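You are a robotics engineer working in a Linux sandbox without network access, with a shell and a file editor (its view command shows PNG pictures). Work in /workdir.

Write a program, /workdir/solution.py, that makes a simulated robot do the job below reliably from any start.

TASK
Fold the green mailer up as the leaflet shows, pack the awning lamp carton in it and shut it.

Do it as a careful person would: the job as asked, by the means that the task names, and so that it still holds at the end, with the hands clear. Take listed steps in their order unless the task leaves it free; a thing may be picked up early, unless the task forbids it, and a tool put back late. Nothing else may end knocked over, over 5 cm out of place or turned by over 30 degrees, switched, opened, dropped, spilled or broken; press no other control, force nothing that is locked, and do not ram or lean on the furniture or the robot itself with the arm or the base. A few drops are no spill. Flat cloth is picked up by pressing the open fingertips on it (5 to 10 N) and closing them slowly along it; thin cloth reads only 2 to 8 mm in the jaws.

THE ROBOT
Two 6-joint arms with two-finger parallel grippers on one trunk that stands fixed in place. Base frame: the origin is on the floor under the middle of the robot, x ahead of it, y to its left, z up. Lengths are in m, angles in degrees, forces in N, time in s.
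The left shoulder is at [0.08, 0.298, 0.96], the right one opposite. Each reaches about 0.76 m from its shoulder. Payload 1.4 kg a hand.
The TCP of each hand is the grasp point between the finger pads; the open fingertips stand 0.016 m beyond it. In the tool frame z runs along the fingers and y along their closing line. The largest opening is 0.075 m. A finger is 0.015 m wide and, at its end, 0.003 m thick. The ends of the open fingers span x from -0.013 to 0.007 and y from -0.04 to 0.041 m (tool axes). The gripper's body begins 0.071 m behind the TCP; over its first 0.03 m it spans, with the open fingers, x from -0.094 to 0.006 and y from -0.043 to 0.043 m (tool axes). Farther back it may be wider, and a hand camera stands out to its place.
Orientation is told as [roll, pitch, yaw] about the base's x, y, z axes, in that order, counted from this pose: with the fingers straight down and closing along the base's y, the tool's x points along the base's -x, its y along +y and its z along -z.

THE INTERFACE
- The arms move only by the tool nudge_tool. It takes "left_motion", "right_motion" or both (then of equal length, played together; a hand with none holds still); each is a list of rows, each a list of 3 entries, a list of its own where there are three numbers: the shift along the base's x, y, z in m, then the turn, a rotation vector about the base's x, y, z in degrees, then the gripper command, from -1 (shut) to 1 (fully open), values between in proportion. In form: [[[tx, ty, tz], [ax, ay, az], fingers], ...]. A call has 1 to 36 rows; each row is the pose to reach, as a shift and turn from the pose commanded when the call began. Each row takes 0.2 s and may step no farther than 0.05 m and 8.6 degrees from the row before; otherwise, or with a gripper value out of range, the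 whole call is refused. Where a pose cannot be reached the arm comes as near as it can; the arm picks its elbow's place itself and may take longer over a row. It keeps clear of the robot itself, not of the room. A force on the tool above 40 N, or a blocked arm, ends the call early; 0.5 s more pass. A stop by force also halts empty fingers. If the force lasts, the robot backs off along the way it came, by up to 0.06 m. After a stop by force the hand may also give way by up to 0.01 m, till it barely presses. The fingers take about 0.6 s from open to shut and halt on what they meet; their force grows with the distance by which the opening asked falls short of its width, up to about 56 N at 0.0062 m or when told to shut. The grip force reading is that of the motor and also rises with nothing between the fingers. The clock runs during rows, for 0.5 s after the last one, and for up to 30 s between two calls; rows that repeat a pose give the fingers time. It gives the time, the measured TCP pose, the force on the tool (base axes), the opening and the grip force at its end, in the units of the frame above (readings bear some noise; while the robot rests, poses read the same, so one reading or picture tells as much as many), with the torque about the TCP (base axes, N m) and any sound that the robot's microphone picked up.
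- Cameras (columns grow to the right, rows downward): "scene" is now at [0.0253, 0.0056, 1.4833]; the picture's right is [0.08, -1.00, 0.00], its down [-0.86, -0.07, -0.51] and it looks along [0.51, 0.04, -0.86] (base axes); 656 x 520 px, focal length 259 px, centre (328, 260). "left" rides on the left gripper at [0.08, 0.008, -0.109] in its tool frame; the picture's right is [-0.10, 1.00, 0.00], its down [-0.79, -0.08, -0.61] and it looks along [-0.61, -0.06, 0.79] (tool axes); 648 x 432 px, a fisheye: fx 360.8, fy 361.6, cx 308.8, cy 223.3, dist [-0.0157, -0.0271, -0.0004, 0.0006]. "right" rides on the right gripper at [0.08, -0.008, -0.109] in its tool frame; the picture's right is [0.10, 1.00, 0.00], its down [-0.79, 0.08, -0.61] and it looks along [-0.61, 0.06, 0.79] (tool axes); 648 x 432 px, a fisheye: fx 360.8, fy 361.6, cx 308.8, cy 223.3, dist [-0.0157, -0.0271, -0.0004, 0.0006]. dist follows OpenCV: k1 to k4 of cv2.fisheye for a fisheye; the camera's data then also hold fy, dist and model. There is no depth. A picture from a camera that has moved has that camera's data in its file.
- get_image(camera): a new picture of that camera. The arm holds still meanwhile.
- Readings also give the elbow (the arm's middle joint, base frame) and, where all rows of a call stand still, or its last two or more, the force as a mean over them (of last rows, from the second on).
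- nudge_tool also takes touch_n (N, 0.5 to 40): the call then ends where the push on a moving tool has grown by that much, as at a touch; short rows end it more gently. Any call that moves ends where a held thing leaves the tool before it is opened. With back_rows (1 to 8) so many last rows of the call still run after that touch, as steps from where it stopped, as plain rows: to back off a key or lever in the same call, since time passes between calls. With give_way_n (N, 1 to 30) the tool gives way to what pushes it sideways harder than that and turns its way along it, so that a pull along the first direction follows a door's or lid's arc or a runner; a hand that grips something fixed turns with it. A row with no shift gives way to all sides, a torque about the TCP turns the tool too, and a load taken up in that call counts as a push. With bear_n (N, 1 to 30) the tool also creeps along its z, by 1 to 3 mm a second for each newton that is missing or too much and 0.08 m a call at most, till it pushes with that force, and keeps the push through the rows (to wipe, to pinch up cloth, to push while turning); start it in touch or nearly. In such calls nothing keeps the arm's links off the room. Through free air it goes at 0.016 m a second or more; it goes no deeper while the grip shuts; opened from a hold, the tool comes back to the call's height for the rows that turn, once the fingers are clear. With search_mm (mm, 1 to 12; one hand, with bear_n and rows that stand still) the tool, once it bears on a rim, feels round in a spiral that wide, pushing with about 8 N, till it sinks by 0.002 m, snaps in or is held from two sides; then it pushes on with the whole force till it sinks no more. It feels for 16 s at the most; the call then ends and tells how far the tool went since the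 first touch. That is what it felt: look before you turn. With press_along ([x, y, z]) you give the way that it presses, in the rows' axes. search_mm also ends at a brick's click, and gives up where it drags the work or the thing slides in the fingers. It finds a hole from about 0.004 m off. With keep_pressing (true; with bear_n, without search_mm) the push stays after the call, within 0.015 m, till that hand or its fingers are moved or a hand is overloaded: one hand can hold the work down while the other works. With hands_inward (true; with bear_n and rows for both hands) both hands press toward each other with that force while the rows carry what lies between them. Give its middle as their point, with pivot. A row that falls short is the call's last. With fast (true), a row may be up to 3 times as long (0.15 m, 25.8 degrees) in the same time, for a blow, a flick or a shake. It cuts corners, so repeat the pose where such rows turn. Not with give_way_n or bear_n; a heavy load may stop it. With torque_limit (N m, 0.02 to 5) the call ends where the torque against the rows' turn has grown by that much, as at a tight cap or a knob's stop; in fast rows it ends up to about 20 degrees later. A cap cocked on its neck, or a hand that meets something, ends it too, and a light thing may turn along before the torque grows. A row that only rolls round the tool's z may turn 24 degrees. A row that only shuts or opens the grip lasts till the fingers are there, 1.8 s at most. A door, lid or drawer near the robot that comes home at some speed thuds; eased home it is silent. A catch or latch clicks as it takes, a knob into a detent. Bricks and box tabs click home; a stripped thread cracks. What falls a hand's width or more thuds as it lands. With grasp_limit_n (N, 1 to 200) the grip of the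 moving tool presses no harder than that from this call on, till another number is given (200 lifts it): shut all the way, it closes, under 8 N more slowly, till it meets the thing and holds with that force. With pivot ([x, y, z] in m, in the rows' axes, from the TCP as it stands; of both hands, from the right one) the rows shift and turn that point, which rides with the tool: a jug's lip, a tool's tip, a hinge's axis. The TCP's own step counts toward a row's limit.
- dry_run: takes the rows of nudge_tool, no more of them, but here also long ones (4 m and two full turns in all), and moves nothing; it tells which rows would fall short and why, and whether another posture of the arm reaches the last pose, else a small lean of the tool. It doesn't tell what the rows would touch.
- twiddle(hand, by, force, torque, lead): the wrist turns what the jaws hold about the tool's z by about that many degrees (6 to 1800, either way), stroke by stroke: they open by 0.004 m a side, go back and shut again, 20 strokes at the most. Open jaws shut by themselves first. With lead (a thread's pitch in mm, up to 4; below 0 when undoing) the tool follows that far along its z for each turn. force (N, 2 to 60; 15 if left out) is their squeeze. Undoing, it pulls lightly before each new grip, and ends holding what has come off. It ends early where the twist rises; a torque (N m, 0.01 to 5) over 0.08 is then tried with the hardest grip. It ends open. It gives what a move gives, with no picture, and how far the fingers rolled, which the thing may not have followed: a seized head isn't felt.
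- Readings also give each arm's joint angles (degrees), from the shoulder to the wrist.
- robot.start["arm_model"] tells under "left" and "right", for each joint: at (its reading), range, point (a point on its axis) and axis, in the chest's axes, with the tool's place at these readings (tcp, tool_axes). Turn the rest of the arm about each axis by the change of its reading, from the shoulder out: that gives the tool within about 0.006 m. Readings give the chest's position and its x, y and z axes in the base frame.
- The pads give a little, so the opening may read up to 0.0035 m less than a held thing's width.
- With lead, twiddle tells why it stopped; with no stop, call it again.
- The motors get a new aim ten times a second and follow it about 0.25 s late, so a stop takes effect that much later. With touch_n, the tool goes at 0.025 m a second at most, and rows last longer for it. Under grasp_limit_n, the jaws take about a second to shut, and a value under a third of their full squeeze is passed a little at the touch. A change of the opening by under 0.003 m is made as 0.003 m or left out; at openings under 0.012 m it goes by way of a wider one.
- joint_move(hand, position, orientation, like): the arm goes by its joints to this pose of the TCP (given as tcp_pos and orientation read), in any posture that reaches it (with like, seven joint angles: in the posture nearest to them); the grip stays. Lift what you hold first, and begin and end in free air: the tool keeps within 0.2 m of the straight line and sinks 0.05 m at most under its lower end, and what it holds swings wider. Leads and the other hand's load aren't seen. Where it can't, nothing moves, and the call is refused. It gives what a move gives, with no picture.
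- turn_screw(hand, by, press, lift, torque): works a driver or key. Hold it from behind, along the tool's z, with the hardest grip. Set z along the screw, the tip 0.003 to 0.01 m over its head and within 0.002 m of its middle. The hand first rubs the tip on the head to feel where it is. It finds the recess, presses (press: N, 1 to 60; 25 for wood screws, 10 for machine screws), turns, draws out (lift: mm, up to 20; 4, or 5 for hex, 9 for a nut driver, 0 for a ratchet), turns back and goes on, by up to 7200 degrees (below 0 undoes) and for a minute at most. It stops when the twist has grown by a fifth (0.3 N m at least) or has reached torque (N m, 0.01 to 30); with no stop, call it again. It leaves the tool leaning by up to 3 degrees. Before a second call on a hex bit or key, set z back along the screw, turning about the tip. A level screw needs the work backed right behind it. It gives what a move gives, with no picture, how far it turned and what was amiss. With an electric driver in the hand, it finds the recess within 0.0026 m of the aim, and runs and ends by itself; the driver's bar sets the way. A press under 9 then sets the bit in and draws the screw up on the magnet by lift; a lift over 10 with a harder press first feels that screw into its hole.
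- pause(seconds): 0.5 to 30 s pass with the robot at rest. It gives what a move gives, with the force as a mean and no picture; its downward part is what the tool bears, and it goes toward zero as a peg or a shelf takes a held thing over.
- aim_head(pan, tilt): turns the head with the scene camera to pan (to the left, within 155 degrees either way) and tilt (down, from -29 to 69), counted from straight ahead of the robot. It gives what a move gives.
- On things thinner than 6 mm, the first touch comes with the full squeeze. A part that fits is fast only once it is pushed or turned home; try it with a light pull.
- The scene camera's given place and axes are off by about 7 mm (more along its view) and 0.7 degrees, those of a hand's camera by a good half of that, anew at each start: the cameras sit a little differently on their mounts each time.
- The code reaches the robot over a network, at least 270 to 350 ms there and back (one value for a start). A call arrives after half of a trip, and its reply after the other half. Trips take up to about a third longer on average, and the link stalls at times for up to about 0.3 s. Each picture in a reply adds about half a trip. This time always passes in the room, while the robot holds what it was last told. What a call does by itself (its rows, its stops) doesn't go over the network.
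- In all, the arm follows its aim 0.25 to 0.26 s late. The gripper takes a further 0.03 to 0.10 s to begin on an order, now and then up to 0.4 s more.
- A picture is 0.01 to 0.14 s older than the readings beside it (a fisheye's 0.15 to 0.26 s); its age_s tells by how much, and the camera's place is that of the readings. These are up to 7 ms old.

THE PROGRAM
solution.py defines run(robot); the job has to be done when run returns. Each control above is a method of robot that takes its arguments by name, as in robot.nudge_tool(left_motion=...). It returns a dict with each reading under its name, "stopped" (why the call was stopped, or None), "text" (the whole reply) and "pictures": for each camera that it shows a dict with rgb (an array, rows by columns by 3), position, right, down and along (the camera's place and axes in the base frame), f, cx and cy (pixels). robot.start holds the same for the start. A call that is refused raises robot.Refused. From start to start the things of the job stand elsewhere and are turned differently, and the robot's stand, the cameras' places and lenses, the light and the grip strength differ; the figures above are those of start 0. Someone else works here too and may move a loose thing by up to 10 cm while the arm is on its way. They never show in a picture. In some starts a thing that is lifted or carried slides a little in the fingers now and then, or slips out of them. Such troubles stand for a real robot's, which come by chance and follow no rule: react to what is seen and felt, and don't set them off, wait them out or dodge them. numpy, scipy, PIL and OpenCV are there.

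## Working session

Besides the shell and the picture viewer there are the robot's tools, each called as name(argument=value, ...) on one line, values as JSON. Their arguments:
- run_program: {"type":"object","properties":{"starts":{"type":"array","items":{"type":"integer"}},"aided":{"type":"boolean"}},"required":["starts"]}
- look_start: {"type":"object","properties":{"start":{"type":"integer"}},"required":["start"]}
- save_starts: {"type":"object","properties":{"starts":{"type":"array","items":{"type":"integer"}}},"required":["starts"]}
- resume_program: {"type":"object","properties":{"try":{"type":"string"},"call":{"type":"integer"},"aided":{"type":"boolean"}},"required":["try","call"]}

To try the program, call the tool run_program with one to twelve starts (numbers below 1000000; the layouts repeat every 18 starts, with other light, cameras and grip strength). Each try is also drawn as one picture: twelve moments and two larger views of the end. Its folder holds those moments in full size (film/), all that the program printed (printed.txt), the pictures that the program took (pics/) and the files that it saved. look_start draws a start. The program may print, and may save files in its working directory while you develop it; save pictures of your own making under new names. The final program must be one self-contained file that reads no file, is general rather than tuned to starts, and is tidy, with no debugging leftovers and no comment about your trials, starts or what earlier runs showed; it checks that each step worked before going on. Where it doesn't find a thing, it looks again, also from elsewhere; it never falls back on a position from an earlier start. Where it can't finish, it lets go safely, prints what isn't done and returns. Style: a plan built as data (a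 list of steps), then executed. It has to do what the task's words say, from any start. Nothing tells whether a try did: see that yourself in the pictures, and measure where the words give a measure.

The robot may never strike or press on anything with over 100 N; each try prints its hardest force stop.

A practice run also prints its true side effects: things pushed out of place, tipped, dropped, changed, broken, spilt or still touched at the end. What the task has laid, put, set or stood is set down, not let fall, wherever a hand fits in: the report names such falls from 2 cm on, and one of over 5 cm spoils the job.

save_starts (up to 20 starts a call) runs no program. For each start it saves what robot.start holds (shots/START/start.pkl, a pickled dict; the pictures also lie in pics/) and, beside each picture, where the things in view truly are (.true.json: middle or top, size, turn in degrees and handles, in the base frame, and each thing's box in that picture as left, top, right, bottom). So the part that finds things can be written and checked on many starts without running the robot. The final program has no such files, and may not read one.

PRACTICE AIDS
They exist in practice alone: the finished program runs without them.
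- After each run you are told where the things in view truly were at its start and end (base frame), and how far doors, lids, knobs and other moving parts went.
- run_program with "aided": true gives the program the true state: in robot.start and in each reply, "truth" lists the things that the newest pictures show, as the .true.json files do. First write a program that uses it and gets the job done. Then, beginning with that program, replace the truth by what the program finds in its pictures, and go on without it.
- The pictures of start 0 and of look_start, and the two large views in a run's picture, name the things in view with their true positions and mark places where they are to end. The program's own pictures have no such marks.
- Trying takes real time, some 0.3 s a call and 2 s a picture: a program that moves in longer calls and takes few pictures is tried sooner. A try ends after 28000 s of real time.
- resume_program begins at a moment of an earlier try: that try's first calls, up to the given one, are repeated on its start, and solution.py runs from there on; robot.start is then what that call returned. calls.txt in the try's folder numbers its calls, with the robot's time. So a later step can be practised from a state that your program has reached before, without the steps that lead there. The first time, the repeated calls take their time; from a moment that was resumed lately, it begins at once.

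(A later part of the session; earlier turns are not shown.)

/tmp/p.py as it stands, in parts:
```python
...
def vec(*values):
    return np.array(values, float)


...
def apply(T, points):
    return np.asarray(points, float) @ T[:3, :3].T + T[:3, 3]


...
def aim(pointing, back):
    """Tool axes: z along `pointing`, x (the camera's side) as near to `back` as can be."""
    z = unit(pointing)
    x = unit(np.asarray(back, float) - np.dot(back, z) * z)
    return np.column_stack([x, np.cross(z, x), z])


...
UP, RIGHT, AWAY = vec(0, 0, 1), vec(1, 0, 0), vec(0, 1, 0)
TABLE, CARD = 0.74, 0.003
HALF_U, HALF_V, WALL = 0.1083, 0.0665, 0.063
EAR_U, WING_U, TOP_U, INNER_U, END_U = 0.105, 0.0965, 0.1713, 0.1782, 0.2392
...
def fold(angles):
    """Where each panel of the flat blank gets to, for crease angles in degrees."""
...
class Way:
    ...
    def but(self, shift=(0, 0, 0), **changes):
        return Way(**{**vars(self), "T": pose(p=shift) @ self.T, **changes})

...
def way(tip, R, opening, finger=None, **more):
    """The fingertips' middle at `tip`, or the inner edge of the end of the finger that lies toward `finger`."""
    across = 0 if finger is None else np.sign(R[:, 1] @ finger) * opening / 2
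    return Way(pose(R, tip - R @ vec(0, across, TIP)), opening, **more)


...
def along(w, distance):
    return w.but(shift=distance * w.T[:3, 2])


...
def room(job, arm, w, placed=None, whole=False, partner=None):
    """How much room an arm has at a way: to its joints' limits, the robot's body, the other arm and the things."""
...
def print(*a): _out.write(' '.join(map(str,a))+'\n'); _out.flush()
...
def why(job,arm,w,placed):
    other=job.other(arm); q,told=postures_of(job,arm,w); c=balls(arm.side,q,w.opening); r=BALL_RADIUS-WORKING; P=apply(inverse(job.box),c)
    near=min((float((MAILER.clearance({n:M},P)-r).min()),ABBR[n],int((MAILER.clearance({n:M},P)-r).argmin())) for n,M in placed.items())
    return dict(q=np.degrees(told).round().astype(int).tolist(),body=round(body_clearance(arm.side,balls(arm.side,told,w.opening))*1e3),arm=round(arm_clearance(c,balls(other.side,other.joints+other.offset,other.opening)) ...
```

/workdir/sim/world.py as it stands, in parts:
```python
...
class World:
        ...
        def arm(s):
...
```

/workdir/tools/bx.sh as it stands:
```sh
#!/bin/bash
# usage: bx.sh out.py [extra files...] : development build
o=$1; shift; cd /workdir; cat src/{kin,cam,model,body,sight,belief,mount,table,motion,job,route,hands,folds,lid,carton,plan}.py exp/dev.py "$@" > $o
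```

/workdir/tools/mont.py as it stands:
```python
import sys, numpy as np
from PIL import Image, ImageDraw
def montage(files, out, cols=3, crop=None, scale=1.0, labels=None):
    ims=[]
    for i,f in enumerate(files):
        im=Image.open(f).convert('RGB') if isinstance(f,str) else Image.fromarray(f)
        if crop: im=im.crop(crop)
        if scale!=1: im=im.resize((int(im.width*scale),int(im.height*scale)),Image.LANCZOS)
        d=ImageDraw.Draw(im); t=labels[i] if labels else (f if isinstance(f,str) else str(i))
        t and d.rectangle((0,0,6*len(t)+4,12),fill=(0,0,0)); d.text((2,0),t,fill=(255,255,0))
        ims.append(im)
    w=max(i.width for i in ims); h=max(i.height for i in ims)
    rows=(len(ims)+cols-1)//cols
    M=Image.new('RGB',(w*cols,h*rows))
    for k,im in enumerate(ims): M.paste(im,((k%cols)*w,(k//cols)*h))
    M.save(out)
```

```bash
cd /workdir; cat src/belief.py exp/dev.py; cut -c1-200 /tmp/o1.txt | tail -50
```

```text
# The places of the unknowns: the mailer's and the carton's poses, the error of the head's camera, each arm's steady
# joint errors and those that pass with its posture, and the crease angles.
MAILER_AT, CARTON_AT, HEAD_AT = np.arange(3), np.arange(3, 6), np.arange(6, 12)
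JOINTS_AT = {side: 12 + 12 * k + np.arange(12).reshape(2, 6) for k, side in enumerate(SIDES)}
CREASE_AT = {name: 36 + k for k, name in enumerate(CREASES)}
STEADY_ERROR, PASSING_ERROR = np.radians([1.5, 1.5, 1.5, 3, 3, 3.5]), np.radians([0.3, 0.4, 0.4, 0.7, 0.7, 0.7])
MOVED_BY = np.array([[name in lineage(face) for name in CREASES] for face in MAILER.names])


def spins(points, axes):
    """Turns about axes through points, as twists."""
    return np.hstack([axes, np.cross(points, axes)])


def slides(directions):
    return np.hstack([0 * directions, directions])


class Belief:
    """What is believed about the things and the robot's errors. A Kalman filter fits it to the edges in the pictures."""

    def __init__(self):
        self.x = np.zeros(36 + len(CREASES))
        self.P = np.diag(np.r_[[1e-3] * 6, 0.007, 0.007, 0.012, [0.014] * 3, np.tile(np.r_[STEADY_ERROR, PASSING_ERROR], 2), [0.01] * len(CREASES)] ** 2)
        self.carton_on_table, self.postures, self.ranges, self.unbent, self.fixed = False, {}, {}, {}, set()

    def mailer(self):
        return place_at(*self.x[:2], np.degrees(self.x[2]))

    def carton(self):
        return place_at(*self.x[3:5], np.degrees(self.x[5])) @ CARTON_LYING

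    def angles(self):
        return {name: np.degrees(self.x[k]) for name, k in CREASE_AT.items()}

    def offset(self, side):
        return self.x[JOINTS_AT[side]].sum(0)

    def doubt(self, at, spread):
        self.P[at, at] += np.square(spread)

    def put(self, at, T, spread=0.01):
        """The mailer or the carton is expected at a pose."""
        self.x[at] = *T[:2, 3], np.radians(bearing(T))
        self.doubt(at, spread * vec(1, 1, 7))
        self.carton_on_table |= at is CARTON_AT

    def bend(self, name, angle, spread=10):
        """A crease is expected at an angle, but may have stayed anywhere on its way there."""
        before = self.ranges.get(name, [self.angles()[name]])
        self.unbent.setdefault(name, self.x[CREASE_AT[name]])
        self.ranges[name] = min(*before, angle - 2 * spread), max(*before, angle + 2 * spread)
        self.x[CREASE_AT[name]] = np.radians(angle)
        self.doubt(CREASE_AT[name], np.radians(spread))

    def take_back(self):
        """The creases that were to be bent since the last look are more likely to have stayed."""
        for name in self.ranges.keys() & self.unbent.keys():
            self.x[CREASE_AT[name]] = self.unbent[name]

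    def question(self, names, spread=48):
        """Some creases may stand quite otherwise than believed."""
        for name in set(names) - self.fixed:
            angle = self.angles()[name]
            self.ranges[name] = angle - spread, angle + spread

    def fix(self, name, angle):
        """A crease is held at an angle by the other panels."""
        k = CREASE_AT[name]
        self.x[k], self.P[k], self.P[:, k], self.P[k, k] = np.radians(angle), 0, 0, 1e-5
        self.fixed.add(name)
        self.ranges.pop(name, None)

    def loosen(self):
        """Allows for what a touch may have done since the last look."""
        self.doubt(MAILER_AT, (0.005, 0.005, 0.025))
        self.doubt(CARTON_AT, (0.003, 0.003, 0.03))
        angles = self.angles()
        for name, k in CREASE_AT.items():
            raised = max(abs(angles[name]), abs(angles.get(PANELS[name][0], 0))) > 4
            self.doubt(k, np.radians(1.8 if raised and name not in self.fixed and "top" not in name else 0.2))

    def repose(self, side, joints):
        """The passing errors fade as an arm changes its posture."""
        kept, at = np.exp(-np.linalg.norm(joints - self.postures.get(side, joints)) / 0.7), JOINTS_AT[side][1]
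        self.postures[side] = joints
        self.x[at] *= kept
        self.P[at] *= kept
        self.P[:, at] *= kept
        self.doubt(at, PASSING_ERROR * np.sqrt(1.05 - kept ** 2))

    def set_camera(self, view):
        """Puts a view's camera where it is believed to be; gives the unknowns that move it, and their twists."""
        if view.side is None:
            view.T = view.read @ nudged(self.x[HEAD_AT])
            return HEAD_AT, np.vstack([slides(view.T[:3, :3].T), spins(view.T[:3, 3], view.T[:3, :3].T)])
        tool, points, axes = chain(view.side, view.joints + self.offset(view.side))
        view.T = tool @ view.mount
        return JOINTS_AT[view.side].ravel(), np.tile(spins(points, axes), (2, 1))

    def things(self):
        """Each shape with its placed faces, the unknowns that move it, their twists, and which of them move each face."""
        def on_table(T):
            return np.vstack([slides(np.eye(3)[:2]), spins(T[:3, 3], UP)])

        placed = carried(self.mailer(), fold(self.angles()))
        hinges = [spins(apply(placed[name], (*PANELS[name][1], CARD / 2)), placed[name][:3, :2] @ PANELS[name][2]) for name in CREASES]
        yield (MAILER, placed, [*MAILER_AT, *CREASE_AT.values()], np.vstack([on_table(self.mailer()), hinges]),
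               np.hstack([np.ones((len(placed), 3)), MOVED_BY]))
        if self.carton_on_table:
            yield CARTON, carried(self.carton(), CARTON_FACES), CARTON_AT, on_table(self.carton()), np.ones((6, 3))

    def edges(self, view, shrink, cuts):
        """The edges found in a picture: how the unknowns move them, how far off they lie, their noise and their reach."""
        camera_at, camera_twists = self.set_camera(view)
        found = []
        for shape, placed, at, twists, moved in self.things():
            faces, points, pixels, normal = rim_points(view, shape, placed, cuts)
            slope = np.column_stack([np.sum((view.project(points + 1e-4 * d) - pixels) * normal, 1) / 1e-4 for d in np.eye(3)])
            wrench, J = np.hstack([np.cross(points, slope), slope]), np.zeros((len(points), len(self.x)))
            J[:, at], J[:, camera_at] = wrench @ twists.T * moved[faces], -wrench @ camera_twists.T
            noise = np.hypot(0.5, 0.0007 * np.linalg.norm(slope, axis=1))
            reach = np.maximum(2 * noise + 1.5, shrink * np.minimum(2.5 * np.sqrt(np.sum(J @ self.P * J, 1)), 60))
            offset = find_edges(view.colours.edges[shape], pixels, normal, reach) if len(points) else noise
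            found.append([column[~np.isnan(offset)] for column in (J, offset, noise, reach)])
        return map(np.concatenate, zip(*found))

    def absorb(self, view):
        """Fits the unknowns to a picture, looking for the edges ever nearer; gives the number of edge points that agree."""
        prior, weighing = self.x, np.linalg.inv(self.P)
        for shrink in (1, 0.7, 0.4, 0.2, 0.1, 0):
            J, offset, noise, reach = self.edges(view, shrink, view.side is not None and shrink < 0.5)
            step = np.zeros(len(prior))
            for width in (1, 0.6, 0.4):
                width = np.maximum(width * reach, 2 * noise)
                weight = 0.15 / np.hypot(noise, 0.15 * width) ** 2 / (1 + ((offset - J @ step) / width) ** 2) ** 2
                known = weighing + J.T @ (J * weight[:, None])
                step = np.linalg.solve(known, J.T @ (weight * offset) + weighing @ (prior - self.x))
            self.x = self.x + step
        self.P = np.linalg.inv(known)
        self.set_camera(view)
        return int(np.sum(np.abs(offset - J @ step) < 2 * noise))

    def scan(self, views):
        """Tries the creases that were bent over their ranges, for the angles at which the mailer best covers the green."""
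        self.unbent = {}
        for view in views:
            self.set_camera(view)
        for name in [name for name in CREASES if name in self.ranges]:
            angles, (low, high) = self.angles(), self.ranges.pop(name)
            trials = np.r_[angles[name], np.arange(max(low, -30), high + 3, 6)]
            spot = apply(self.mailer() @ fold(angles)[name], MAILER.rings[name].mean(0))
            scores = -min(cv2.contourArea(np.float32(PANELS[name][3])), 0.008) * np.minimum(np.abs(trials - angles[name]) / 60, 0.25)
            for view in views:
                pixel_area = np.sum((spot - view.T[:3, 3]) ** 2) / view.focal.prod()
                scores += [pixel_area * np.vdot(view.colours.evidence[MAILER], silhouette(
                    view, MAILER, carried(self.mailer(), fold({**angles, name: a})))) for a in trials]
            self.x[CREASE_AT[name]] = np.radians(trials[scores.argmax()])
            self.doubt(CREASE_AT[name], np.radians(5) * (scores.argmax() > 0))


# ---- development wrapper
import sys,pickle,time,zlib,base64,traceback
np.set_printoptions(precision=4, suppress=True, linewidth=170)
_out=open('log.txt','w'); _print=print
def print(*a): _out.write(' '.join(map(str,a))+'\n'); _out.flush()
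SIM=globals().get('SIM')
SHORT={'front wall':'front','back wall':'back','lid':'lid','tuck flap':'flap'}
for _s in SIDES:
    SHORT.update({_s+' front ear':_s+' front ear',_s+' back ear':_s+' back ear',_s+' outer wall':_s+' outer',_s+' wall top':_s+' top',_s+' inner wall':_s+' inner',_s+' lid wing':_s+' wing'})
ABBR={n:''.join(w[0] for w in n.split()).upper() if ' ' in n else n for n in PANELS}
class D:
    job=None; calls=0; box=None; carton=None; angles={}; tilt=(0,0); shown={}; log=[]; states={}; looks=[]; t=0; planned=None; plan=None; when={}; t0=time.time(); counts=[]; ctilt=0; stage=None
def observe(r):
    D.t=r.get('time_s',D.t)
    for t in r.get('truth') or []:
        n=t['name'][13:]
        if t['name']=='green mailer': D.box=pose(rz(np.radians(t['yaw'])),[t['centre'][0],t['centre'][1],0.74]); D.tilt=(t['tilt'],round(t['centre'][2]*1e3-741.5))
        elif n in SHORT: D.angles[SHORT[n]]=t['now']; D.when[SHORT[n]]=D.calls
        elif 'carton' in t['name']: D.carton=pose(rz(np.radians(t['yaw'])),t['centre']); D.ctilt=t['tilt']
class Spy:
    def __init__(self,robot): self._r=robot; self.Refused=robot.Refused; self.start=robot.start; observe(robot.start)
    def __getattr__(self,name):
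        def call(**kw):
            if D.t>globals().get('LIMIT',1500): raise KeyError('too long')
            r=getattr(self._r,name)(**kw); D.calls+=1; observe(r)
            extra=[l for l in r['text'].split('\n') if l.strip() and not l.startswith(('left_','right_','chest','head','time_s','stops so far','left joints','right joints'))]
            if extra and not r.get('pictures'): print('   TEXT',D.calls,' '.join(extra).replace('out of reach, approached as far as the arm can','SHORT').replace('; the commanded pose is now the measured one','')[:230])
            if not SIM: D.log.append(dict(call=D.calls,name=name,kw=kw,r={k:v for k,v in r.items() if k!='pictures'},want={s:(a.want,a.offset,a.push) for s,a in D.job.arms.items()}))
            return r
        return call
def mm(v): return str((np.asarray(v)*1e3).round().astype(int).tolist()).replace(' ','')
def where(T): return f'{T[0,3]*1e3:.0f},{T[1,3]*1e3:.0f},{bearing(T):.0f}'
def trace(tag,*more):
    job=D.job; B=job.box if D.box is None else D.box; angles=D.angles or job.angle
    def tip(a): return apply(inverse(B)@(SIM.body(a.side+'T') if SIM else a.measured()),vec(0,0,TIP))
    text=' '.join(map(str,(tag,*more)))
    if tag=='option' and any(f.name=='carton_move' for f in traceback.extract_stack()): return
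    if tag in('option','travel spare','plan','aside','packing'): return print('     ',text)
    print(('' if tag=='==' else '  ')+f"{text} [{D.calls}] {D.t:.0f}s @{where(B)}"+(f' tilt{D.tilt}' if D.tilt[0] or abs(D.tilt[1])>1 else ''),
          '' if tag=='==' else ' '.join(f"{s[0]}{mm(tip(a))}w{a.opening*1e3:.0f}" for s,a in job.arms.items() if tip(a)[2]<0.12 or a.opening<0.07),
          ' '.join(f'{ABBR[k]}={v:.0f}' for k,v in angles.items() if abs(v-D.shown.get(k,0))>2.5))
    if SIM and SIM.P.get('contacts'): print('      ',' '.join(f'{a}|{b}:{f:.1f}' for (a,b),f in sorted(SIM.contacts().items(),key=lambda x:-x[1])[:12] if f>0.4 and 'carton' not in a).replace('left','L').replace('right','R'))
    D.shown={k:v if abs(v-D.shown.get(k,0))>2.5 else D.shown.get(k,0) for k,v in angles.items()}
    if SIM and SIM.P.get('film'): SIM.film.append((text[:28],SIM.shot(**SIM.P.get('view',{}))))
    if not SIM and tag in globals().get('PICS',()): [job.robot.get_image(camera=c) for c in ('scene','left','right')]
def freeze(job):
    return pickle.dumps(dict(arms={s:vars(a) for s,a in job.arms.items()},belief=vars(job.belief),mounts=job.mounts,places=job.places,clicks=job.clicks,calls=D.calls))
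def thaw(job,st):
    st=pickle.loads(st)
    for s,a in job.arms.items(): vars(a).update(st['arms'][s])
    vars(job.belief).update(st['belief']); job.mounts,job.places,job.clicks,D.calls=st['mounts'],st['places'],st['clicks'],st['calls']; job.recall()
_init,_look,_absorb,_do_step,_make_plan,_survey,_run,_find=Job.__init__,Job.look,Belief.absorb,do_step,make_plan,survey,run,Job.find_again
def init(self,robot): D.job=self; _init(self,robot)
def absorb(self,view): n=_absorb(self,view); D.counts.append(n); return n
def look(self,*arms):
    D.counts=[]; before=freeze(self); c0=D.calls
    if SIM and SIM.P.get('blind'):
        self.pause(0.2); b=self.belief; b.ranges={}; b.x[:3]=*D.box[:2,3],np.radians(bearing(D.box)); b.x[3:6]=*D.carton[:2,3],np.radians(bearing(D.carton))
        for n,k in CREASE_AT.items():
            if n not in b.fixed: b.x[k]=np.radians(D.angles[n])
        for a in arms: b.x[JOINTS_AT[a.side][0]]=solve(a.side,pose(p=SIM.rng.normal(0,SIM.P.get('err',0),3))@SIM.body(a.side+'T'))[0]-a.joints
        self.recall(); return True
    ok=_look(self,*arms); text=''
    D.looks.append(dict(call=c0,before=before,after=freeze(self),sides=[a.side for a in arms],box=D.box,carton=D.carton,angles=dict(D.angles),when=dict(D.when)))
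    if D.box is not None:
        E=inverse(D.box)@self.box; text=f'box{mm(E[:2,3])}{bearing(E):+.0f} '
        if self.belief.carton_on_table and D.carton is not None: E=inverse(inverse(D.box)@D.carton)@inverse(self.box)@self.carton; text+=f'carton{mm(E[:2,3])}{(bearing(E)+90)%180-90:+.0f} '
        if SIM: text+=' '.join(a.side[0]+mm(apply(inverse(self.box)@a.measured(),TIP*UP)-apply(inverse(D.box)@SIM.body(a.side+'T'),TIP*UP)) for a in arms)+' '
        text+=' '.join(f'{ABBR[n]}:{self.angle[n]:.0f}/{v:.0f}' for n,v in D.angles.items() if abs(self.angle[n]-v)>4 and D.when[n]>c0)
    else: text=f'@{where(self.box)}'
    print('    look',c0,''.join(a.side[0] for a in arms),str(D.counts).replace(' ',''),text,'' if ok else 'MOVED'); return ok
Job.__init__,Job.look,Belief.absorb=init,look,absorb
def survey(job):
    if 'STATE' not in globals(): return _survey(job)
    S=pickle.loads(zlib.decompress(base64.b85decode(STATE))); job.table=Table.__new__(Table); vars(job.table).update(S['table']); thaw(job,S['planned']); D.resume=S
def make_plan(job):
    D.planned=freeze(job); D.plan=_make_plan(job); D.index={id(s):(i,k) for i,(_,st) in enumerate(D.plan) for k,s in enumerate(st)}; D.full=list(D.plan); D.skip=None
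    if 'STATE' in globals():
        i,k=globals().get('AT') or D.resume['at']; thaw(job,D.resume['state']); D.skip=[id(s) for s in D.plan[i][1][:k]]; del D.plan[:i]
    if SIM and 'upto' in SIM.P: D.plan[:]=[s for s in D.plan if D.full.index(s)<SIM.P['upto']]
    return D.plan
def do_step(job,step):
    if D.skip and id(step)==D.skip[0]: return D.skip.pop(0)
    i=D.full.index(D.plan[0]); k=[id(s) for s in D.full[i][1]].index(id(step)); first=all(at!=(i,k) for at,_ in D.states.values()); D.states.setdefault(D.calls,((i,k),freeze(job)))
    if k==0 and first and i!=D.stage: print('STAGE',i,D.plan[0][0])
    if SIM and k==0 and i!=D.stage and SIM.P.get('frm')!=i: pickle.dump(dict(world=SIM.snapshot(),table=vars(job.table),planned=D.planned,state=freeze(job),at=(i,0)),open(f'/tmp/snap/{SIM.number}_{i}.pkl','wb'))
    D.stage=i
    return _do_step(job,step)
_recover=recover
def recover(job):
    trace('RECOVER'); D.recovered=getattr(D,'recovered',0)+1
    if D.recovered>(SIM.P.get('recover',9) if SIM else globals().get('RECOVERIES',4)): raise KeyError('too many failures')
    _recover(job)
def run(robot):
    if 'STATE' in globals(): globals()['fit_mount']=lambda *a: None; robot.start['pictures']={s:None for s in SIDES}; _V=View; globals()['View']=lambda p,*a: p and _V(p,*a)
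    try: _run(Spy(robot))
    except Exception: print(traceback.format_exc()[-900:])
    job=D.job; B=job.box if D.box is None else D.box
    if D.carton is not None: print('END',' '.join(f'{ABBR[k]}={v:.0f}' for k,v in D.angles.items() if 'ear' not in k and 'top' not in k),'carton',mm((inverse(B)@D.carton)[:3,3]),round(bearing(inverse(B)@D.carton)),f'{D.t:.0f}s')
    if not SIM: pickle.dump(dict(log=D.log,states=D.states,looks=D.looks,planned=D.planned,table=job.table and vars(job.table)),open('log.pkl','wb')); print('real',round(time.time()-D.t0),'cpu',round(time.process_time()))
    return job
def why(job,arm,w,placed):
    other=job.other(arm); q,told=postures_of(job,arm,w); c=balls(arm.side,q,w.opening); r=BALL_RADIUS-WORKING; P=apply(inverse(job.box),c)
    near=min((float((MAILER.clearance({n:M},P)-r).min()),ABBR[n],int((MAILER.clearance({n:M},P)-r).argmin())) for n,M in placed.items())
    return dict(q=np.degrees(told).round().astype(int).tolist(),body=round(body_clearance(arm.side,balls(arm.side,told,w.opening))*1e3),arm=round(arm_clearance(c,balls(other.side,other.joints+other.offset,other.opening))*1e3),leaf=round((job.table.from_leaflet(c)-BALL_RADIUS).min()*1e3),card=(round(near[0]*1e3),*near[1:]))
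  stands (60, 90, 8) [180] 313s @383,-164,-91 l[-52,-33,6]w2 r[105,52,42]w2 back=61 RBE=90
  let go [183] 348s @384,-165,-91 l[-53,-33,6]w2 r[111,52,118]w30 back=27 RBE=86 RW=-3
    look 183 r [296,195] box[0,-2]+0 carton[2,-1]-0 r[-1,1,0] LBE:92/97 RBE:82/86 
raise the back wall: raise_back has not worked
  RECOVER [185] 348s @384,-165,-91 l[-53,-33,6]w2 r[112,52,119]w30 
    look 187  [376] box[0,-2]+0 carton[2,-1]+0  LBE:92/97 
    look 190 lr [359,492,531] box[1,-2]-0 carton[2,-2]+0 l[1,2,0] r[-1,2,-2] LBE:92/97 
== hold_blank l [193] 361s @382,-165,-90  
    look 195 l [284,316] box[1,-3]-0 carton[3,-3]+0 l[1,1,0] LBE:92/97 
  holds [200] 376s @382,-165,-90 l[-51,-31,6]w2 
== raise_back r [200] 376s @382,-165,-90  
    look 202 r [328,184] box[1,-3]+0 carton[3,-2]+0 r[0,1,0] LBE:92/97 
  pinched [206] 384s @382,-164,-90 l[-51,-32,6]w2 r[108,79,43]w2 
  stands (60, 90, 8) [207] 389s @380,-166,-91 l[-51,-32,6]w2 r[105,53,43]w2 back=61 RBE=90
  let go [210] 423s @380,-167,-90 l[-52,-33,6]w2 r[111,53,119]w30 back=27 RBE=86
    look 210 r [298,199] box[1,-2]-0 carton[2,-1]-0 r[-1,1,0] LBE:92/97 RBE:82/86 
== raise_back r [212] 423s @380,-167,-90  
    look 213 r [322,190] box[1,-2]-0 carton[3,-1]+0 r[-1,0,0] LBE:92/97 
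  pinched [217] 430s @380,-167,-90 l[-52,-33,6]w2 r[109,77,42]w2 RBE=83
  stands (60, 90, 8) [218] 435s @378,-169,-91 l[-52,-33,6]w2 r[105,53,42]w2 back=61 RBE=90
  let go [221] 470s @379,-169,-91 l[-52,-33,6]w2 r[112,52,118]w30 back=28 RBE=86
    look 221 r [301,218] box[0,-2]-0 carton[2,-2]-0 r[0,1,0] LBE:92/96 
raise the back wall: raise_back has not worked
  RECOVER [223] 470s @379,-169,-91 l[-52,-33,6]w2 r[112,52,118]w30 
")
    ~~~~~~^^^^^^^^^^^^^^^^^^^^^^^^^^^^^^^^^^^^^^^^^^^^^^^^^^^^^^^^^^^^^^^^^^^^^
  File "/tmp/p.py", line 921, in expect
    raise Failed(otherwise)
Failed: raise_back has not worked

During handling of the above exception, another exception occurred:

Traceback (most recent call last):
  File "/tmp/p.py", line 2265, in run
    try: _run(Spy(robot))
         ~~~~^^^^^^^^^^^^
  File "/tmp/p.py", line 2159, in run
    while plan and do_stage(job, *plan[0]):
                   ~~~~~~~~^^^^^^^^^^^^^^^
  File "/tmp/p.py", line 2150, in do_stage
    recover(job)
    ~~~~~~~^^^^^
  File "/tmp/p.py", line 2261, in recover
    if D.recovered>(SIM.P.get('recover',9) if SIM else globals().get('RECOVERIES',4)): raise KeyError('too many failures')
                                                                                       ^^^^^^^^^^^^^^^^^^^^^^^^^^^^^^^^^^^
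KeyError: 'too many failures'

END front=2 back=28 lid=-4 flap=2 LO=0 LI=24 LW=-2 RO=1 RI=25 RW=-5 carton [426,115,16] -112 470s

sim 471 real 119 {'k': 1.06, 'mu_f': 0.61, 'mu_c': 0.43, 'sett': 0.6}
```

```bash
cd /workdir; grep -n "plan\|STAGE\|stands\|option" /tmp/o1.txt | head -30 | cut -c1-160; echo; grep -n "plan\|STAGE\|stands\|option" /tmp/o8.txt | head -30 | cut -c1-160; cat src/body.py; cat tools/sum.sh tools/bg.sh tools/one.py
```

```text
3:      plan right right 1.1 [(0.39, -0.16, -90), (0.43, -0.16, -90)]
4:STAGE 0 lay the blank out and start its side panels
51:STAGE 1 crease the near back ear
65:STAGE 2 crease the far back ear
79:STAGE 3 raise the back wall
86:  stands (50, 90, 0) [149] 235s @387,-159,-90 l[-51,-31,6]w2 r[105,60,46]w2 back=50 lid=-7 RBE=90
92:  stands (60, 90, 8) [159] 251s @386,-161,-91 l[-51,-31,6]w2 r[105,52,43]w2 back=61 RBE=90
98:  stands (60, 90, 8) [169] 267s @385,-162,-91 l[-52,-32,6]w2 r[105,53,44]w2 back=60 RBE=90 RT=-2
104:  stands (60, 90, 8) [180] 313s @383,-164,-91 l[-52,-33,6]w2 r[105,52,42]w2 back=61 RBE=90
117:  stands (60, 90, 8) [207] 389s @380,-166,-91 l[-51,-32,6]w2 r[105,53,43]w2 back=61 RBE=90
123:  stands (60, 90, 8) [218] 435s @378,-169,-91 l[-52,-33,6]w2 r[105,53,42]w2 back=61 RBE=90
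141:    while plan and do_stage(job, *plan[0]):

3:      plan left right 1.9 [(0.295, 0.21, -85), (0.41, 0.22, -85)]
4:STAGE 0 lay the blank out and start its side panels
46:STAGE 1 crease the near back ear
59:STAGE 2 crease the far back ear
73:STAGE 3 raise the back wall
80:  stands (60, 60, 8) [136] 222s @295,207,-86 l[-121,56,41]w2 r[50,-32,6]w2 back=60 lid=-5 LBE=60
86:  stands (50, 90, 8) [146] 239s @294,208,-86 l[-105,59,44]w2 r[51,-32,6]w2 back=50 LBE=90
92:  stands (50, 90, 8) [157] 285s @293,208,-86 l[-105,60,44]w2 r[51,-32,6]w2 back=50 LBE=90
105:  stands (50, 60, 8) [184] 360s @292,209,-86 l[-121,63,41]w2 r[51,-32,6]w2 back=50 LBE=60
111:  stands (50, 60, 8) [195] 407s @291,210,-86 l[-121,63,41]w2 r[51,-32,6]w2 back=50 LBE=60
129:    while plan and do_stage(job, *plan[0]):


# An arm as balls: (frame, centre, radius). Frames: finger (y from the pad's face), tool, wrist link, forearm.
BALLS = [("finger", (0, 0.001, 0.012), 0.007), ("finger", (-0.002, 0.003, -0.009), 0.011),
         ("finger", (-0.034, 0.012, -0.036), 0.012), ("finger", (-0.087, 0.017, -0.062), 0.012),
         ("finger", (0, 0.016, -0.053), 0.012), ("finger", (-0.06, 0.014, -0.05), 0.012),
         ("finger", (-0.016, 0.007, -0.02), 0.01), ("finger", (0, 0.008, -0.032), 0.011), ("tool", (-0.003, 0.036, -0.075), 0.012),
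         ("tool", (-0.003, -0.036, -0.075), 0.012), ("tool", (-0.085, 0.036, -0.08), 0.012),
         ("tool", (-0.085, -0.036, -0.08), 0.012), ("tool", (-0.044, 0, -0.112), 0.033),
         ("tool", (-0.044, 0, -0.168), 0.036), ("tool", (-0.09, 0, -0.102), 0.016), ("tool", (0.012, 0, -0.116), 0.013),
         ("tool", (0.05, 0, -0.116), 0.013), ("tool", (0.089, 0, -0.12), 0.021), ("wrist", (0.074, 0, 0), 0.036),
         ("wrist", (0.071, 0, 0.025), 0.034), ("wrist", (0.005, 0, 0.072), 0.053), ("forearm", (-0.06, 0, -0.023), 0.035),
         ("forearm", (-0.13, 0, -0.035), 0.038), ("forearm", (-0.2, 0, -0.05), 0.04)]
PLATFORM = vec(-0.3, -0.436, 0.784), vec(0.158, 0.436, 0.865)
BALL_FRAME = np.array([{"wrist": 1, "forearm": 2}.get(f, 0) for f, _, _ in BALLS] + [0] * 8)
BALL_CENTRE = np.array([c for _, c, _ in BALLS] + [vec(*c) * (1, -1, 1) for _, c, _ in BALLS[:8]])
BALL_RADIUS = np.array([r for _, _, r in BALLS + BALLS[:8]])
BALL_SPREAD = np.outer([0.5] * 8 + [0] * (len(BALLS) - 8) + [-0.5] * 8, vec(0, 1, 0))
WORKING = np.where(BALL_SPREAD[:, 1] == 0, 0, np.where(BALL_CENTRE[:, 2] < -0.03, 0.006, 1))


def balls(side, q, opening):
    T, points, _ = chain(side, q)
    frames = np.array([T, pose(rz(q[0]) @ ry(q[1:4].sum()), points[4]), pose(rz(q[0]) @ ry(q[1:3].sum()), points[3])])
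    F = frames[BALL_FRAME]
    return np.einsum("nij,nj->ni", F[:, :3, :3], BALL_CENTRE + opening * BALL_SPREAD) + F[:, :3, 3]


def body_clearance(side, centres):
    """Room between an arm's balls and the robot's platform and that arm's own foot."""
    outside = np.maximum(PLATFORM[0] - centres, centres - PLATFORM[1])
    platform = np.linalg.norm(np.maximum(outside, 0), axis=1) + np.minimum(outside.max(1), 0)
    foot = np.linalg.norm(centres[:, :2] - arm_base(side)[:2], axis=1) - 0.08 + 9 * (centres[:, 2] > 1.03)
    return (np.minimum(platform, foot) - BALL_RADIUS).min()


def arm_clearance(a, b):
    return (np.linalg.norm(a[:, None] - b, axis=2) - BALL_RADIUS[:, None] - BALL_RADIUS).min()
#!/bin/bash
# usage: sum.sh prog "opts" starts... : one line per start
p=$1; o=$2; shift; shift; export OMP_NUM_THREADS=1 OPENBLAS_NUM_THREADS=1; echo "$@" | tr ' ' '\n' | xargs -P2 -I{} sh -c "python3 /workdir/sim/run.py $p {} $o > /tmp/o{}.txt 2>&1"
for s in "$@"; do python3 /workdir/tools/one.py $s /tmp/o$s.txt; done
#!/bin/bash
# usage: bg.sh "opts" starts... : own-sim batch in the background -> /tmp/batch.txt, logs /tmp/b/
cp /tmp/p.py /tmp/pb.py; o=$1; shift; rm -rf /tmp/b; mkdir -p /tmp/b
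(/workdir/tools/sum.sh /tmp/pb.py "film=0 $o" "$@" > /tmp/batch.txt 2>&1; cp /tmp/o[0-9]*.txt /tmp/b/) > /dev/null 2>&1 &
import sys,re
L=open(sys.argv[2]).read().split('\n')
fails=[l[:70] for l in L if re.match(r"[a-z][a-z_ ]+: |Not done|Given up|\w*Error",l)]
end=next((l for l in L if l.startswith('END')),''); ok=any(l.startswith('The mailer is') for l in L)
print(sys.argv[1],'OK' if ok else 'FAIL',re.sub(r'(front|back|[LR][OI])=\S+ ','',end[4:]),'|',' | '.join(fails[:int(sys.argv[3]) if len(sys.argv)>3 else 4]),f'(+{len(fails)-4})' if len(fails)>4 else '')
```

```bash
cd /workdir; cat sim/run.py; cat src/table.py src/sight.py
```

```text
"""usage: run.py prog.py start [k=v ...]"""
import sys,time,os
sys.path[:0]=['/workdir/sim','/workdir/tools']
from world import *
from mont import montage
def trial(prog,start,out=None,extra={},**par):
    W=World(start,**par); out=out or f'/tmp/sim{start}'; os.makedirs(out,exist_ok=True); src=open(prog).read(); os.chdir(out)
    if 'frm' in par:
        import zlib,base64; S=pickle.load(open(f"/tmp/snap/{start}_{par['frm']}.pkl",'rb')); W.restore(S['world']); extra={'STATE':base64.b85encode(zlib.compress(pickle.dumps(S),1))}
    W.number=start; G={'SIM':W,**extra}; exec(compile(src,prog,'exec'),G); W.job=G['run'](W); return W,G
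if __name__=='__main__':
    par={k:(v if k in('st','arm') else eval(v)) for k,v in (a.split('=',1) for a in sys.argv[3:])}; t=time.time(); par.setdefault('film',1); par.setdefault('blind',0); keep=par.pop('keep',20)
    if 'st' in par: par['angles']=json.load(open('/workdir/sim/states.json'))[str(par.pop('st'))]
    W,G=trial(os.path.abspath(sys.argv[1]),int(sys.argv[2]),**par)
    print(open('log.txt').read()); print('sim',round(W.d.time),'real',round(time.time()-t),{k:round(v,2) for k,v in W.P.items() if k in('k','mu_f','mu_c','sett')})
    if W.film: montage([f for _,f in W.film][-keep:],'/workdir/out/film.png',cols=4,labels=[l for l,_ in W.film][-keep:])
    if getattr(W,'cuts',None): montage(W.cuts[-35:],'/workdir/out/cut.png',cols=7,labels=['']*35)


def depth_in(mask):
    return cv2.distanceTransform(np.uint8(mask > 0.5), cv2.DIST_L2, 3) * CELL


class Table:
    """A map of the table from a picture in which the known things are `covered`: its top, the leaflet that
    stands on it, and what else lies there."""

    def __init__(self, view, covered):
        wood, light = table_map(view, view.colours.wood), view.colours.light
        covered = grown(table_map(view, covered), 0.01)
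        patches = ndimage.label(ndimage.binary_opening(wood > 0.5, iterations=3))[0]
        sizes = np.bincount(patches.ravel(), patches.ravel() > 0, 1)
        top = fill(MAP_SIZE, [cv2.convexHull(np.argwhere((sizes >= 0.25 * sizes.max())[patches])[:, ::-1])[:, 0]])
        self.leaflet = search(view, top * (1 - 2 * np.maximum(wood, covered)), LEAFLET, LEAFLET_FACES, place_at(0.65, 0, -90), 66)[0]
        behind = grown(shadow(view.T[:3, 3], LEAFLET, carried(self.leaflet, LEAFLET_FACES)), 0.01)
        self.inside, self.open = depth_in(top), grown(top, 0.025) * (1 - behind)
        darker = table_map(view, (cv2.medianBlur(np.uint8(light), 11) - light) / (light + 10)) > 0.13
        marks = ndimage.label(grown(darker & (self.inside > 0.035) & (covered + grown(behind, 0.02) == 0), 0.011))[0]
        lengths = vec(0, *(np.hypot(*marks[patch].shape) * CELL for patch in ndimage.find_objects(marks)))
        self.bare = depth_in(lengths[marks] < 0.08) + 0.008

    def evidence(self, view, shape):
        """The map of a picture's evidence for a shape, without the leaflet's drawings and the room around."""
        return table_map(view, view.colours.evidence[shape]) * self.open

    def from_edge(self, points):
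        return sample(self.inside, cells(points)).min()

    def from_others(self, points):
        return sample(self.bare, cells(points)).min()

    def from_leaflet(self, points):
        return box_clearance(self.leaflet @ LEAFLET_FACES["board"] @ pose(p=-0.02 * UP), (0.42, 0.3, 0.04), points)


class Colours:
    """What each pixel of a picture shows. For each shape: `evidence` for or against it and, where its edges are
    measured, the pixels that are surely `inside` and `outside` and a `tint` that falls across the edge."""

    def __init__(self, rgb):
        r, g, b = cv2.split(cv2.GaussianBlur(rgb.astype(np.float32), (0, 0), 0.7))
        over_red, over_blue = (g - r) / (g + r + 12), (g - b) / (g + b + 12)
        bright = g > 0.72 * np.percentile(g, 98)
        yellow = (over_blue + 1.7 * over_red > 0.11) & (over_red < np.where(bright, 0.02, -0.04)) & (r > 70)
        olive = (over_red > -0.02) & (over_blue > 0.11) & (over_red <= 0.09) & ~bright & (g > 60)
        green = olive | (over_red > 0.09) & (over_blue > 0.05) & (over_blue > 0.3 * over_red) & (g > 22)
        yellow = ndimage.binary_opening(yellow, np.ones((2, 2)))
        wood = (over_red < -0.025) & (over_blue > 0.07) & (r > 70) & ~yellow
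        label = bright & ~(wood | green | yellow) & ndimage.maximum_filter(yellow, 25)
        clear = wood | (over_red < 0.06) & (g > 100) & ~yellow & ~olive
        green, yellow, wood, label, clear = map(np.float32, (green, yellow, wood, label, clear))
        self.wood, self.light = wood, g
        self.evidence = {MAILER: green - 0.7 * wood - 0.3 * clear, CARTON: yellow + 0.45 * label - 0.5 * (wood + green)}
        self.edges = {MAILER: (green, clear, g - r), CARTON: (yellow + label, wood + green, cv2.GaussianBlur(40 * (yellow + label), (0, 0), 1))}


def fill(size, outlines):
    mask = np.zeros(size, np.uint8)
    for outline in outlines:
        cv2.fillPoly(mask, [np.round(np.clip(outline, -3000, 3000) * 8).astype(np.int32)], 1, shift=3)
    return mask.astype(np.float32)


def silhouette(view, shape, placed):
    """Mask of a shape in a picture; its faces are placed in the base frame."""
    rings = [apply(inverse(view.T) @ M, shape.rings[name]) for name, M in placed.items()]
    return fill(view.rgb.shape[:2], [view.pixels(ring) for ring in rings if ring[:, 2].max() > 0])


CELL, MAP_CORNER, MAP_SIZE = 0.005, vec(-0.1, -1.0), (320, 400)
MAP_POINTS = np.dstack([*(np.indices(MAP_SIZE) * CELL + MAP_CORNER[:, None, None]), np.full(MAP_SIZE, TABLE)])


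def cells(points):
    """Column and row of points in a map of the table."""
    return (points[..., 1::-1] - MAP_CORNER[::-1]) / CELL


def table_map(view, image):
    return sample(image, view.pixels(apply(inverse(view.T), MAP_POINTS)))


def shadow(eye, shape, placed):
    """What a shape hides of the table's map from an eye."""
    rings = [apply(M, shape.rings[name]) - eye for name, M in placed.items()]
    return fill(MAP_SIZE, [cells(eye + ring * (TABLE - eye[2]) / ring[:, 2:]) for ring in rings])


def grown(mask, distance):
    return np.float32(cv2.distanceTransform(np.uint8(mask < 0.5), cv2.DIST_L2, 3) * CELL <= distance)


def locate(eye, evidence, shape, faces, guess, turns):
    """Where a shape fits a map of evidence best, turned from a guess by one of some angles; and the share of it that shows."""
    spectrum, best = np.fft.rfft2(evidence), (-np.inf,)
    for angle in turns:
        T = guess @ pose(rz(np.radians(angle)))
        inside = shadow(eye, shape, carried(T, faces))
        score = np.fft.irfft2(spectrum * np.fft.rfft2(1.5 * inside - 0.5 * grown(inside, 0.015)).conj(), MAP_SIZE)
        shift = np.array(np.unravel_index(score.argmax(), MAP_SIZE))
        if score.max() > best[0]:
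            best = score.max(), T, shift, np.roll(inside, shift, (0, 1))
    _, T, shift, inside = best
    found = (cells(T[:3, 3])[::-1] + shift) % MAP_SIZE * CELL + MAP_CORNER
    return pose(T[:3, :3], (*found, T[2, 3])), np.sum((evidence > 0) * inside) / (inside.sum() + 1)


def search(view, evidence, shape, faces, guess, span):
    """Locates a shape coarsely, within a span of turns either way, and then finely, as it is seen from its new place."""
    for turns in (np.arange(-span, span, 6), np.arange(-30, 31, 5), np.arange(-8, 9, 2), (-1, 0, 1)):
        guess, share = locate(view.T[:3, 3], evidence, shape, faces, guess, turns)
    return guess, share


def rim_points(view, shape, placed, cuts):
    """The points of a shape's rims that lie on its silhouette or, with `cuts`, on a cut edge in plain view.
    Gives their faces, their places, their pixels and the outward direction in the picture."""
    frames = np.array([placed[name] for name in shape.names])[shape.face]
    points = np.einsum("nij,nj->ni", frames[:, :3, :3], shape.points) + frames[:, :3, 3]
    outward, up = np.einsum("nij,nj->ni", frames[:, :3, :3], shape.outward), frames[:, :3, 2]
    sight = view.T[:3, 3] - points
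    facing = np.sum(sight * outward, 1) > 0
    side = np.sign(np.sum(sight * up, 1)) * np.where(facing & ~shape.cut, -1, 1)
    points = points + side[:, None] * up * shape.thickness / 2
    at = view.project(points)
    along = view.project(points + 0.001 * np.cross(outward, up)) - at
    length = np.linalg.norm(along, axis=1)
    normal = along[:, ::-1] * (1, -1) / (length[:, None] + 1e-9)
    normal *= np.sign(np.sum(normal * (view.project(points + 0.001 * outward) - at), 1))[:, None]
    mask = silhouette(view, shape, placed)
    seen = np.all([sample(mask, at + distance * normal) < 0.3 for distance in (2.5, 4.5, 7)], 0)
    if cuts:
        plain = shape.cut & facing & (np.sum(normal * (view.project(points - side[:, None] * up * shape.thickness) - at), 1) > 3)
        for name, M in placed.items():
            eye, local = (apply(inverse(M), p) - (0, 0, shape.thickness / 2) for p in (view.T[:3, 3], points))
            behind = local[:, 2] * np.sign(eye[2]) < -shape.thickness
            plain[behind] &= shape.beside(name, eye + (local[behind] - eye) * eye[2] / (eye[2] - local[behind, 2:])) > 0.002
        seen |= plain
    seen &= (-sight @ view.T[:3, 2] > 0.25 * np.linalg.norm(sight, axis=1)) & (length > 0.1)
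    seen &= np.all((at > 3) & (at < np.array(mask.shape[::-1]) - 4), 1)
    return shape.face[seen], points[seen], at[seen], normal[seen]


def find_edges(images, at, normal, reach):
    """How far along each normal, within its reach, a shape really ends against its background; NaN where that is not seen."""
    steps = np.arange(-np.ceil(reach.max()) - 4, np.ceil(reach.max()) + 4.5)
    inside, outside, tint = (sample(image, at[:, None] + steps[:, None] * normal[:, None]) for image in images)
    fall, share = tint[:, 3:-5] - tint[:, 5:-3], np.abs(steps[4:-4]) / reach[:, None]
    padded = np.pad(fall, ((0, 0), (1, 1)), mode="edge")
    valid = (inside[:, 1:-7] > 0.5) & (outside[:, 6:-2] + outside[:, 7:-1] + outside[:, 8:] > 1.5)
    valid &= (fall >= padded[:, :-2]) & (fall >= padded[:, 2:]) & (fall > 6) & (share <= 1)
    k = np.where(valid, np.minimum(fall, 25) - 12 * share, -1e3).argmax(1)
    a, b, c = (padded[np.arange(len(at)), k + i] for i in range(3))
    offset = steps[4:-4][k] + np.clip(0.5 * (a - c) / np.minimum(a - 2 * b + c, -1e-3), -0.5, 0.5)
    return np.where(valid.any(1), offset, np.nan)
```

```bash
cd /workdir; tools/bx.sh /tmp/p.py; cat > /tmp/x1.py <<'E'
_tb=turn_back
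def turn_back(job, arm, options, press, need):
    name, start = arm.side + " back ear", job.angle
    def angles(t, option):
        return {**start, "back": (1 - t) * start["back"] + t * option[0], name: start[name] + min(1, 2 * t) * (option[1] - start[name])}
    def at(t, option):
        now, slant = angles(t, option), np.radians(option[2])
        M = fold(now)[name]
        R = M[:3, :3] @ aim(-np.cos(slant) * arm.out - np.sin(slant) * AWAY, np.sin(slant) * arm.out - np.cos(slant) * AWAY)
        return way(apply(M, (EAR_U + 0.04) * arm.out + vec(0, HALF_V + 0.03, CARD / 2)) + 0.008 * R[:, 2], R, 0)
    print('back',start['back'],start[name])
    for o in [(to,b,s) for to in (84,70) for b in (90,60) for s in (56,40,24,8)]:
        ws=[(along(at(0, o), -0.06).but(opening=0.04), {}), (at(0, o).but(opening=0.04), {}), (at(1, o), angles(1, o))]
        print(o,[round(1e3*room(job,arm,w,fold({**start,**a}))) for w,a in ws], why(job,arm,ws[2][0],fold(ws[2][1])), why(job,arm,ws[1][0],fold(start))['card'])
    raise KeyError
E
tools/bx.sh /tmp/q.py /tmp/x1.py; for s in 1 8; do python3 sim/run.py /tmp/q.py $s frm=3 film=0 | grep -A17 "^back" | cut -c1-170; done
```

```text
back -0.42630544569527834 93.31508627820487
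(84, 90, 56) [-267, -197, -1] {'q': [6, 21, 41, -89, 1, 6], 'body': 95, 'arm': 49, 'leaf': 243, 'card': (-1, 'lid', 3)} (-11, 'RBE', 12)
(84, 90, 40) [-195, -140, 8] {'q': [7, 19, 58, -119, 3, 6], 'body': 80, 'arm': 52, 'leaf': 251, 'card': (8, 'RBE', 31)} (8, 'RBE', 12)
(84, 90, 24) [-113, -75, -3] {'q': [8, 30, 70, -158, 6, 5], 'body': 39, 'arm': 57, 'leaf': 251, 'card': (-3, 'RFE', 17)} (21, 'RBE', 7)
(84, 90, 8) [-5, 20, -73] {'q': [10, 57, 73, -204, 8, 3], 'body': -16, 'arm': 55, 'leaf': 251, 'card': (0, 'RFE', 17)} (26, 'RBE', 7)
(84, 60, 56) [-267, -197, -11] {'q': [-3, 24, 37, -83, -19, -28], 'body': 119, 'arm': 84, 'leaf': 229, 'card': (-11, 'RW', 11)} (-11, 'RBE', 12)
(84, 60, 40) [-195, -140, 8] {'q': [-8, 22, 52, -109, -29, -26], 'body': 106, 'arm': 94, 'leaf': 235, 'card': (8, 'RBE', 31)} (8, 'RBE', 12)
(84, 60, 24) [-113, -75, -2] {'q': [-13, 29, 63, -143, -39, -21], 'body': 64, 'arm': 103, 'leaf': 235, 'card': (9, 'RBE', 31)} (21, 'RBE', 7)
(84, 60, 8) [-5, 20, -43] {'q': [-17, 51, 66, -187, -47, -11], 'body': 14, 'arm': 114, 'leaf': 235, 'card': (3, 'RI', 16)} (26, 'RBE', 7)
(70, 90, 56) [-267, -197, -1] {'q': [5, 30, 22, -64, -1, 6], 'body': 128, 'arm': 57, 'leaf': 218, 'card': (-1, 'lid', 3)} (-11, 'RBE', 12)
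(70, 90, 40) [-195, -140, 8] {'q': [6, 21, 41, -89, 1, 6], 'body': 101, 'arm': 50, 'leaf': 244, 'card': (8, 'RBE', 31)} (8, 'RBE', 12)
(70, 90, 24) [-113, -75, 9] {'q': [7, 18, 57, -120, 4, 6], 'body': 89, 'arm': 50, 'leaf': 245, 'card': (9, 'RBE', 31)} (21, 'RBE', 7)
(70, 90, 8) [-5, 20, 0] {'q': [8, 30, 69, -159, 6, 4], 'body': 43, 'arm': 56, 'leaf': 245, 'card': (0, 'RFE', 17)} (26, 'RBE', 7)
(70, 60, 56) [-267, -197, -11] {'q': [-3, 33, 17, -58, -19, -28], 'body': 148, 'arm': 100, 'leaf': 201, 'card': (-11, 'RW', 11)} (-11, 'RBE', 12)
(70, 60, 40) [-195, -140, 8] {'q': [-7, 25, 34, -81, -27, -26], 'body': 125, 'arm': 100, 'leaf': 216, 'card': (8, 'RBE', 31)} (8, 'RBE', 12)
(70, 60, 24) [-113, -75, 9] {'q': [-11, 23, 50, -109, -36, -22], 'body': 112, 'arm': 109, 'leaf': 226, 'card': (9, 'RBE', 31)} (21, 'RBE', 7)
(70, 60, 8) [-5, 20, -5] {'q': [-15, 32, 61, -146, -44, -14], 'body': 72, 'arm': 118, 'leaf': 230, 'card': (7, 'RO', 17)} (26, 'RBE', 7)
Traceback (most recent call last):
back 0.02495680485610887 93.09343922678497
(84, 90, 56) [-124, -95, 0] {'q': [5, 4, 67, -100, -3, -5], 'body': 3, 'arm': 49, 'leaf': 280, 'card': (0, 'LW', 3)} (1, 'lid', 27)
(84, 90, 40) [-82, -27, -15] {'q': [5, 3, 83, -132, -3, -5], 'body': -15, 'arm': 51, 'leaf': 294, 'card': (8, 'LBE', 7)} (24, 'LBE', 31)
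(84, 90, 24) [1, 25, -67] {'q': [5, 45, 94, -201, -3, -5], 'body': -67, 'arm': 56, 'leaf': 293, 'card': (-3, 'LFE', 17)} (25, 'LBE', 31)
(84, 90, 8) [53, 26, -230] {'q': [5, 101, 87, -266, -4, -5], 'body': -102, 'arm': 55, 'leaf': 293, 'card': (0, 'LFE', 17)} (26, 'LBE', 7)
(84, 60, 56) [-124, -95, -12] {'q': [18, 8, 60, -91, 19, 33], 'body': 11, 'arm': 85, 'leaf': 273, 'card': (-12, 'LW', 10)} (1, 'lid', 27)
(84, 60, 40) [-82, -27, -3] {'q': [27, 8, 72, -112, 32, 35], 'body': -3, 'arm': 92, 'leaf': 289, 'card': (8, 'LBE', 7)} (24, 'LBE', 31)
(84, 60, 24) [1, 25, -4] {'q': [36, 21, 81, -144, 48, 34], 'body': -4, 'arm': 103, 'leaf': 289, 'card': (9, 'LBE', 31)} (25, 'LBE', 31)
(84, 60, 8) [53, 26, -48] {'q': [44, 55, 82, -196, 63, 23], 'body': -32, 'arm': 114, 'leaf': 288, 'card': (4, 'LI', 16)} (26, 'LBE', 7)
(70, 90, 56) [-124, -95, 0] {'q': [6, 12, 49, -77, -2, -5], 'body': 35, 'arm': 58, 'leaf': 249, 'card': (0, 'LW', 3)} (1, 'lid', 27)
(70, 90, 40) [-82, -27, 8] {'q': [5, 2, 66, -100, -3, -5], 'body': 10, 'arm': 50, 'leaf': 279, 'card': (8, 'LBE', 7)} (24, 'LBE', 31)
(70, 90, 24) [1, 25, -13] {'q': [5, 2, 82, -132, -3, -5], 'body': -13, 'arm': 49, 'leaf': 285, 'card': (9, 'LBE', 31)} (25, 'LBE', 31)
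(70, 90, 8) [53, 26, -64] {'q': [5, 42, 93, -199, -3, -5], 'body': -64, 'arm': 55, 'leaf': 285, 'card': (0, 'LFE', 17)} (26, 'LBE', 7)
(70, 60, 56) [-124, -95, -12] {'q': [16, 17, 43, -69, 16, 31], 'body': 42, 'arm': 99, 'leaf': 241, 'card': (-12, 'LW', 10)} (1, 'lid', 27)
(70, 60, 40) [-82, -27, 8] {'q': [23, 10, 56, -87, 27, 33], 'body': 17, 'arm': 99, 'leaf': 268, 'card': (8, 'LBE', 31)} (24, 'LBE', 31)
(70, 60, 24) [1, 25, 4] {'q': [30, 10, 68, -110, 39, 33], 'body': 4, 'arm': 106, 'leaf': 281, 'card': (9, 'LBE', 31)} (25, 'LBE', 31)
(70, 60, 8) [53, 26, -5] {'q': [38, 24, 78, -145, 53, 28], 'body': 7, 'arm': 117, 'leaf': 281, 'card': (7, 'LO', 17)} (26, 'LBE', 7)
Traceback (most recent call last):
```

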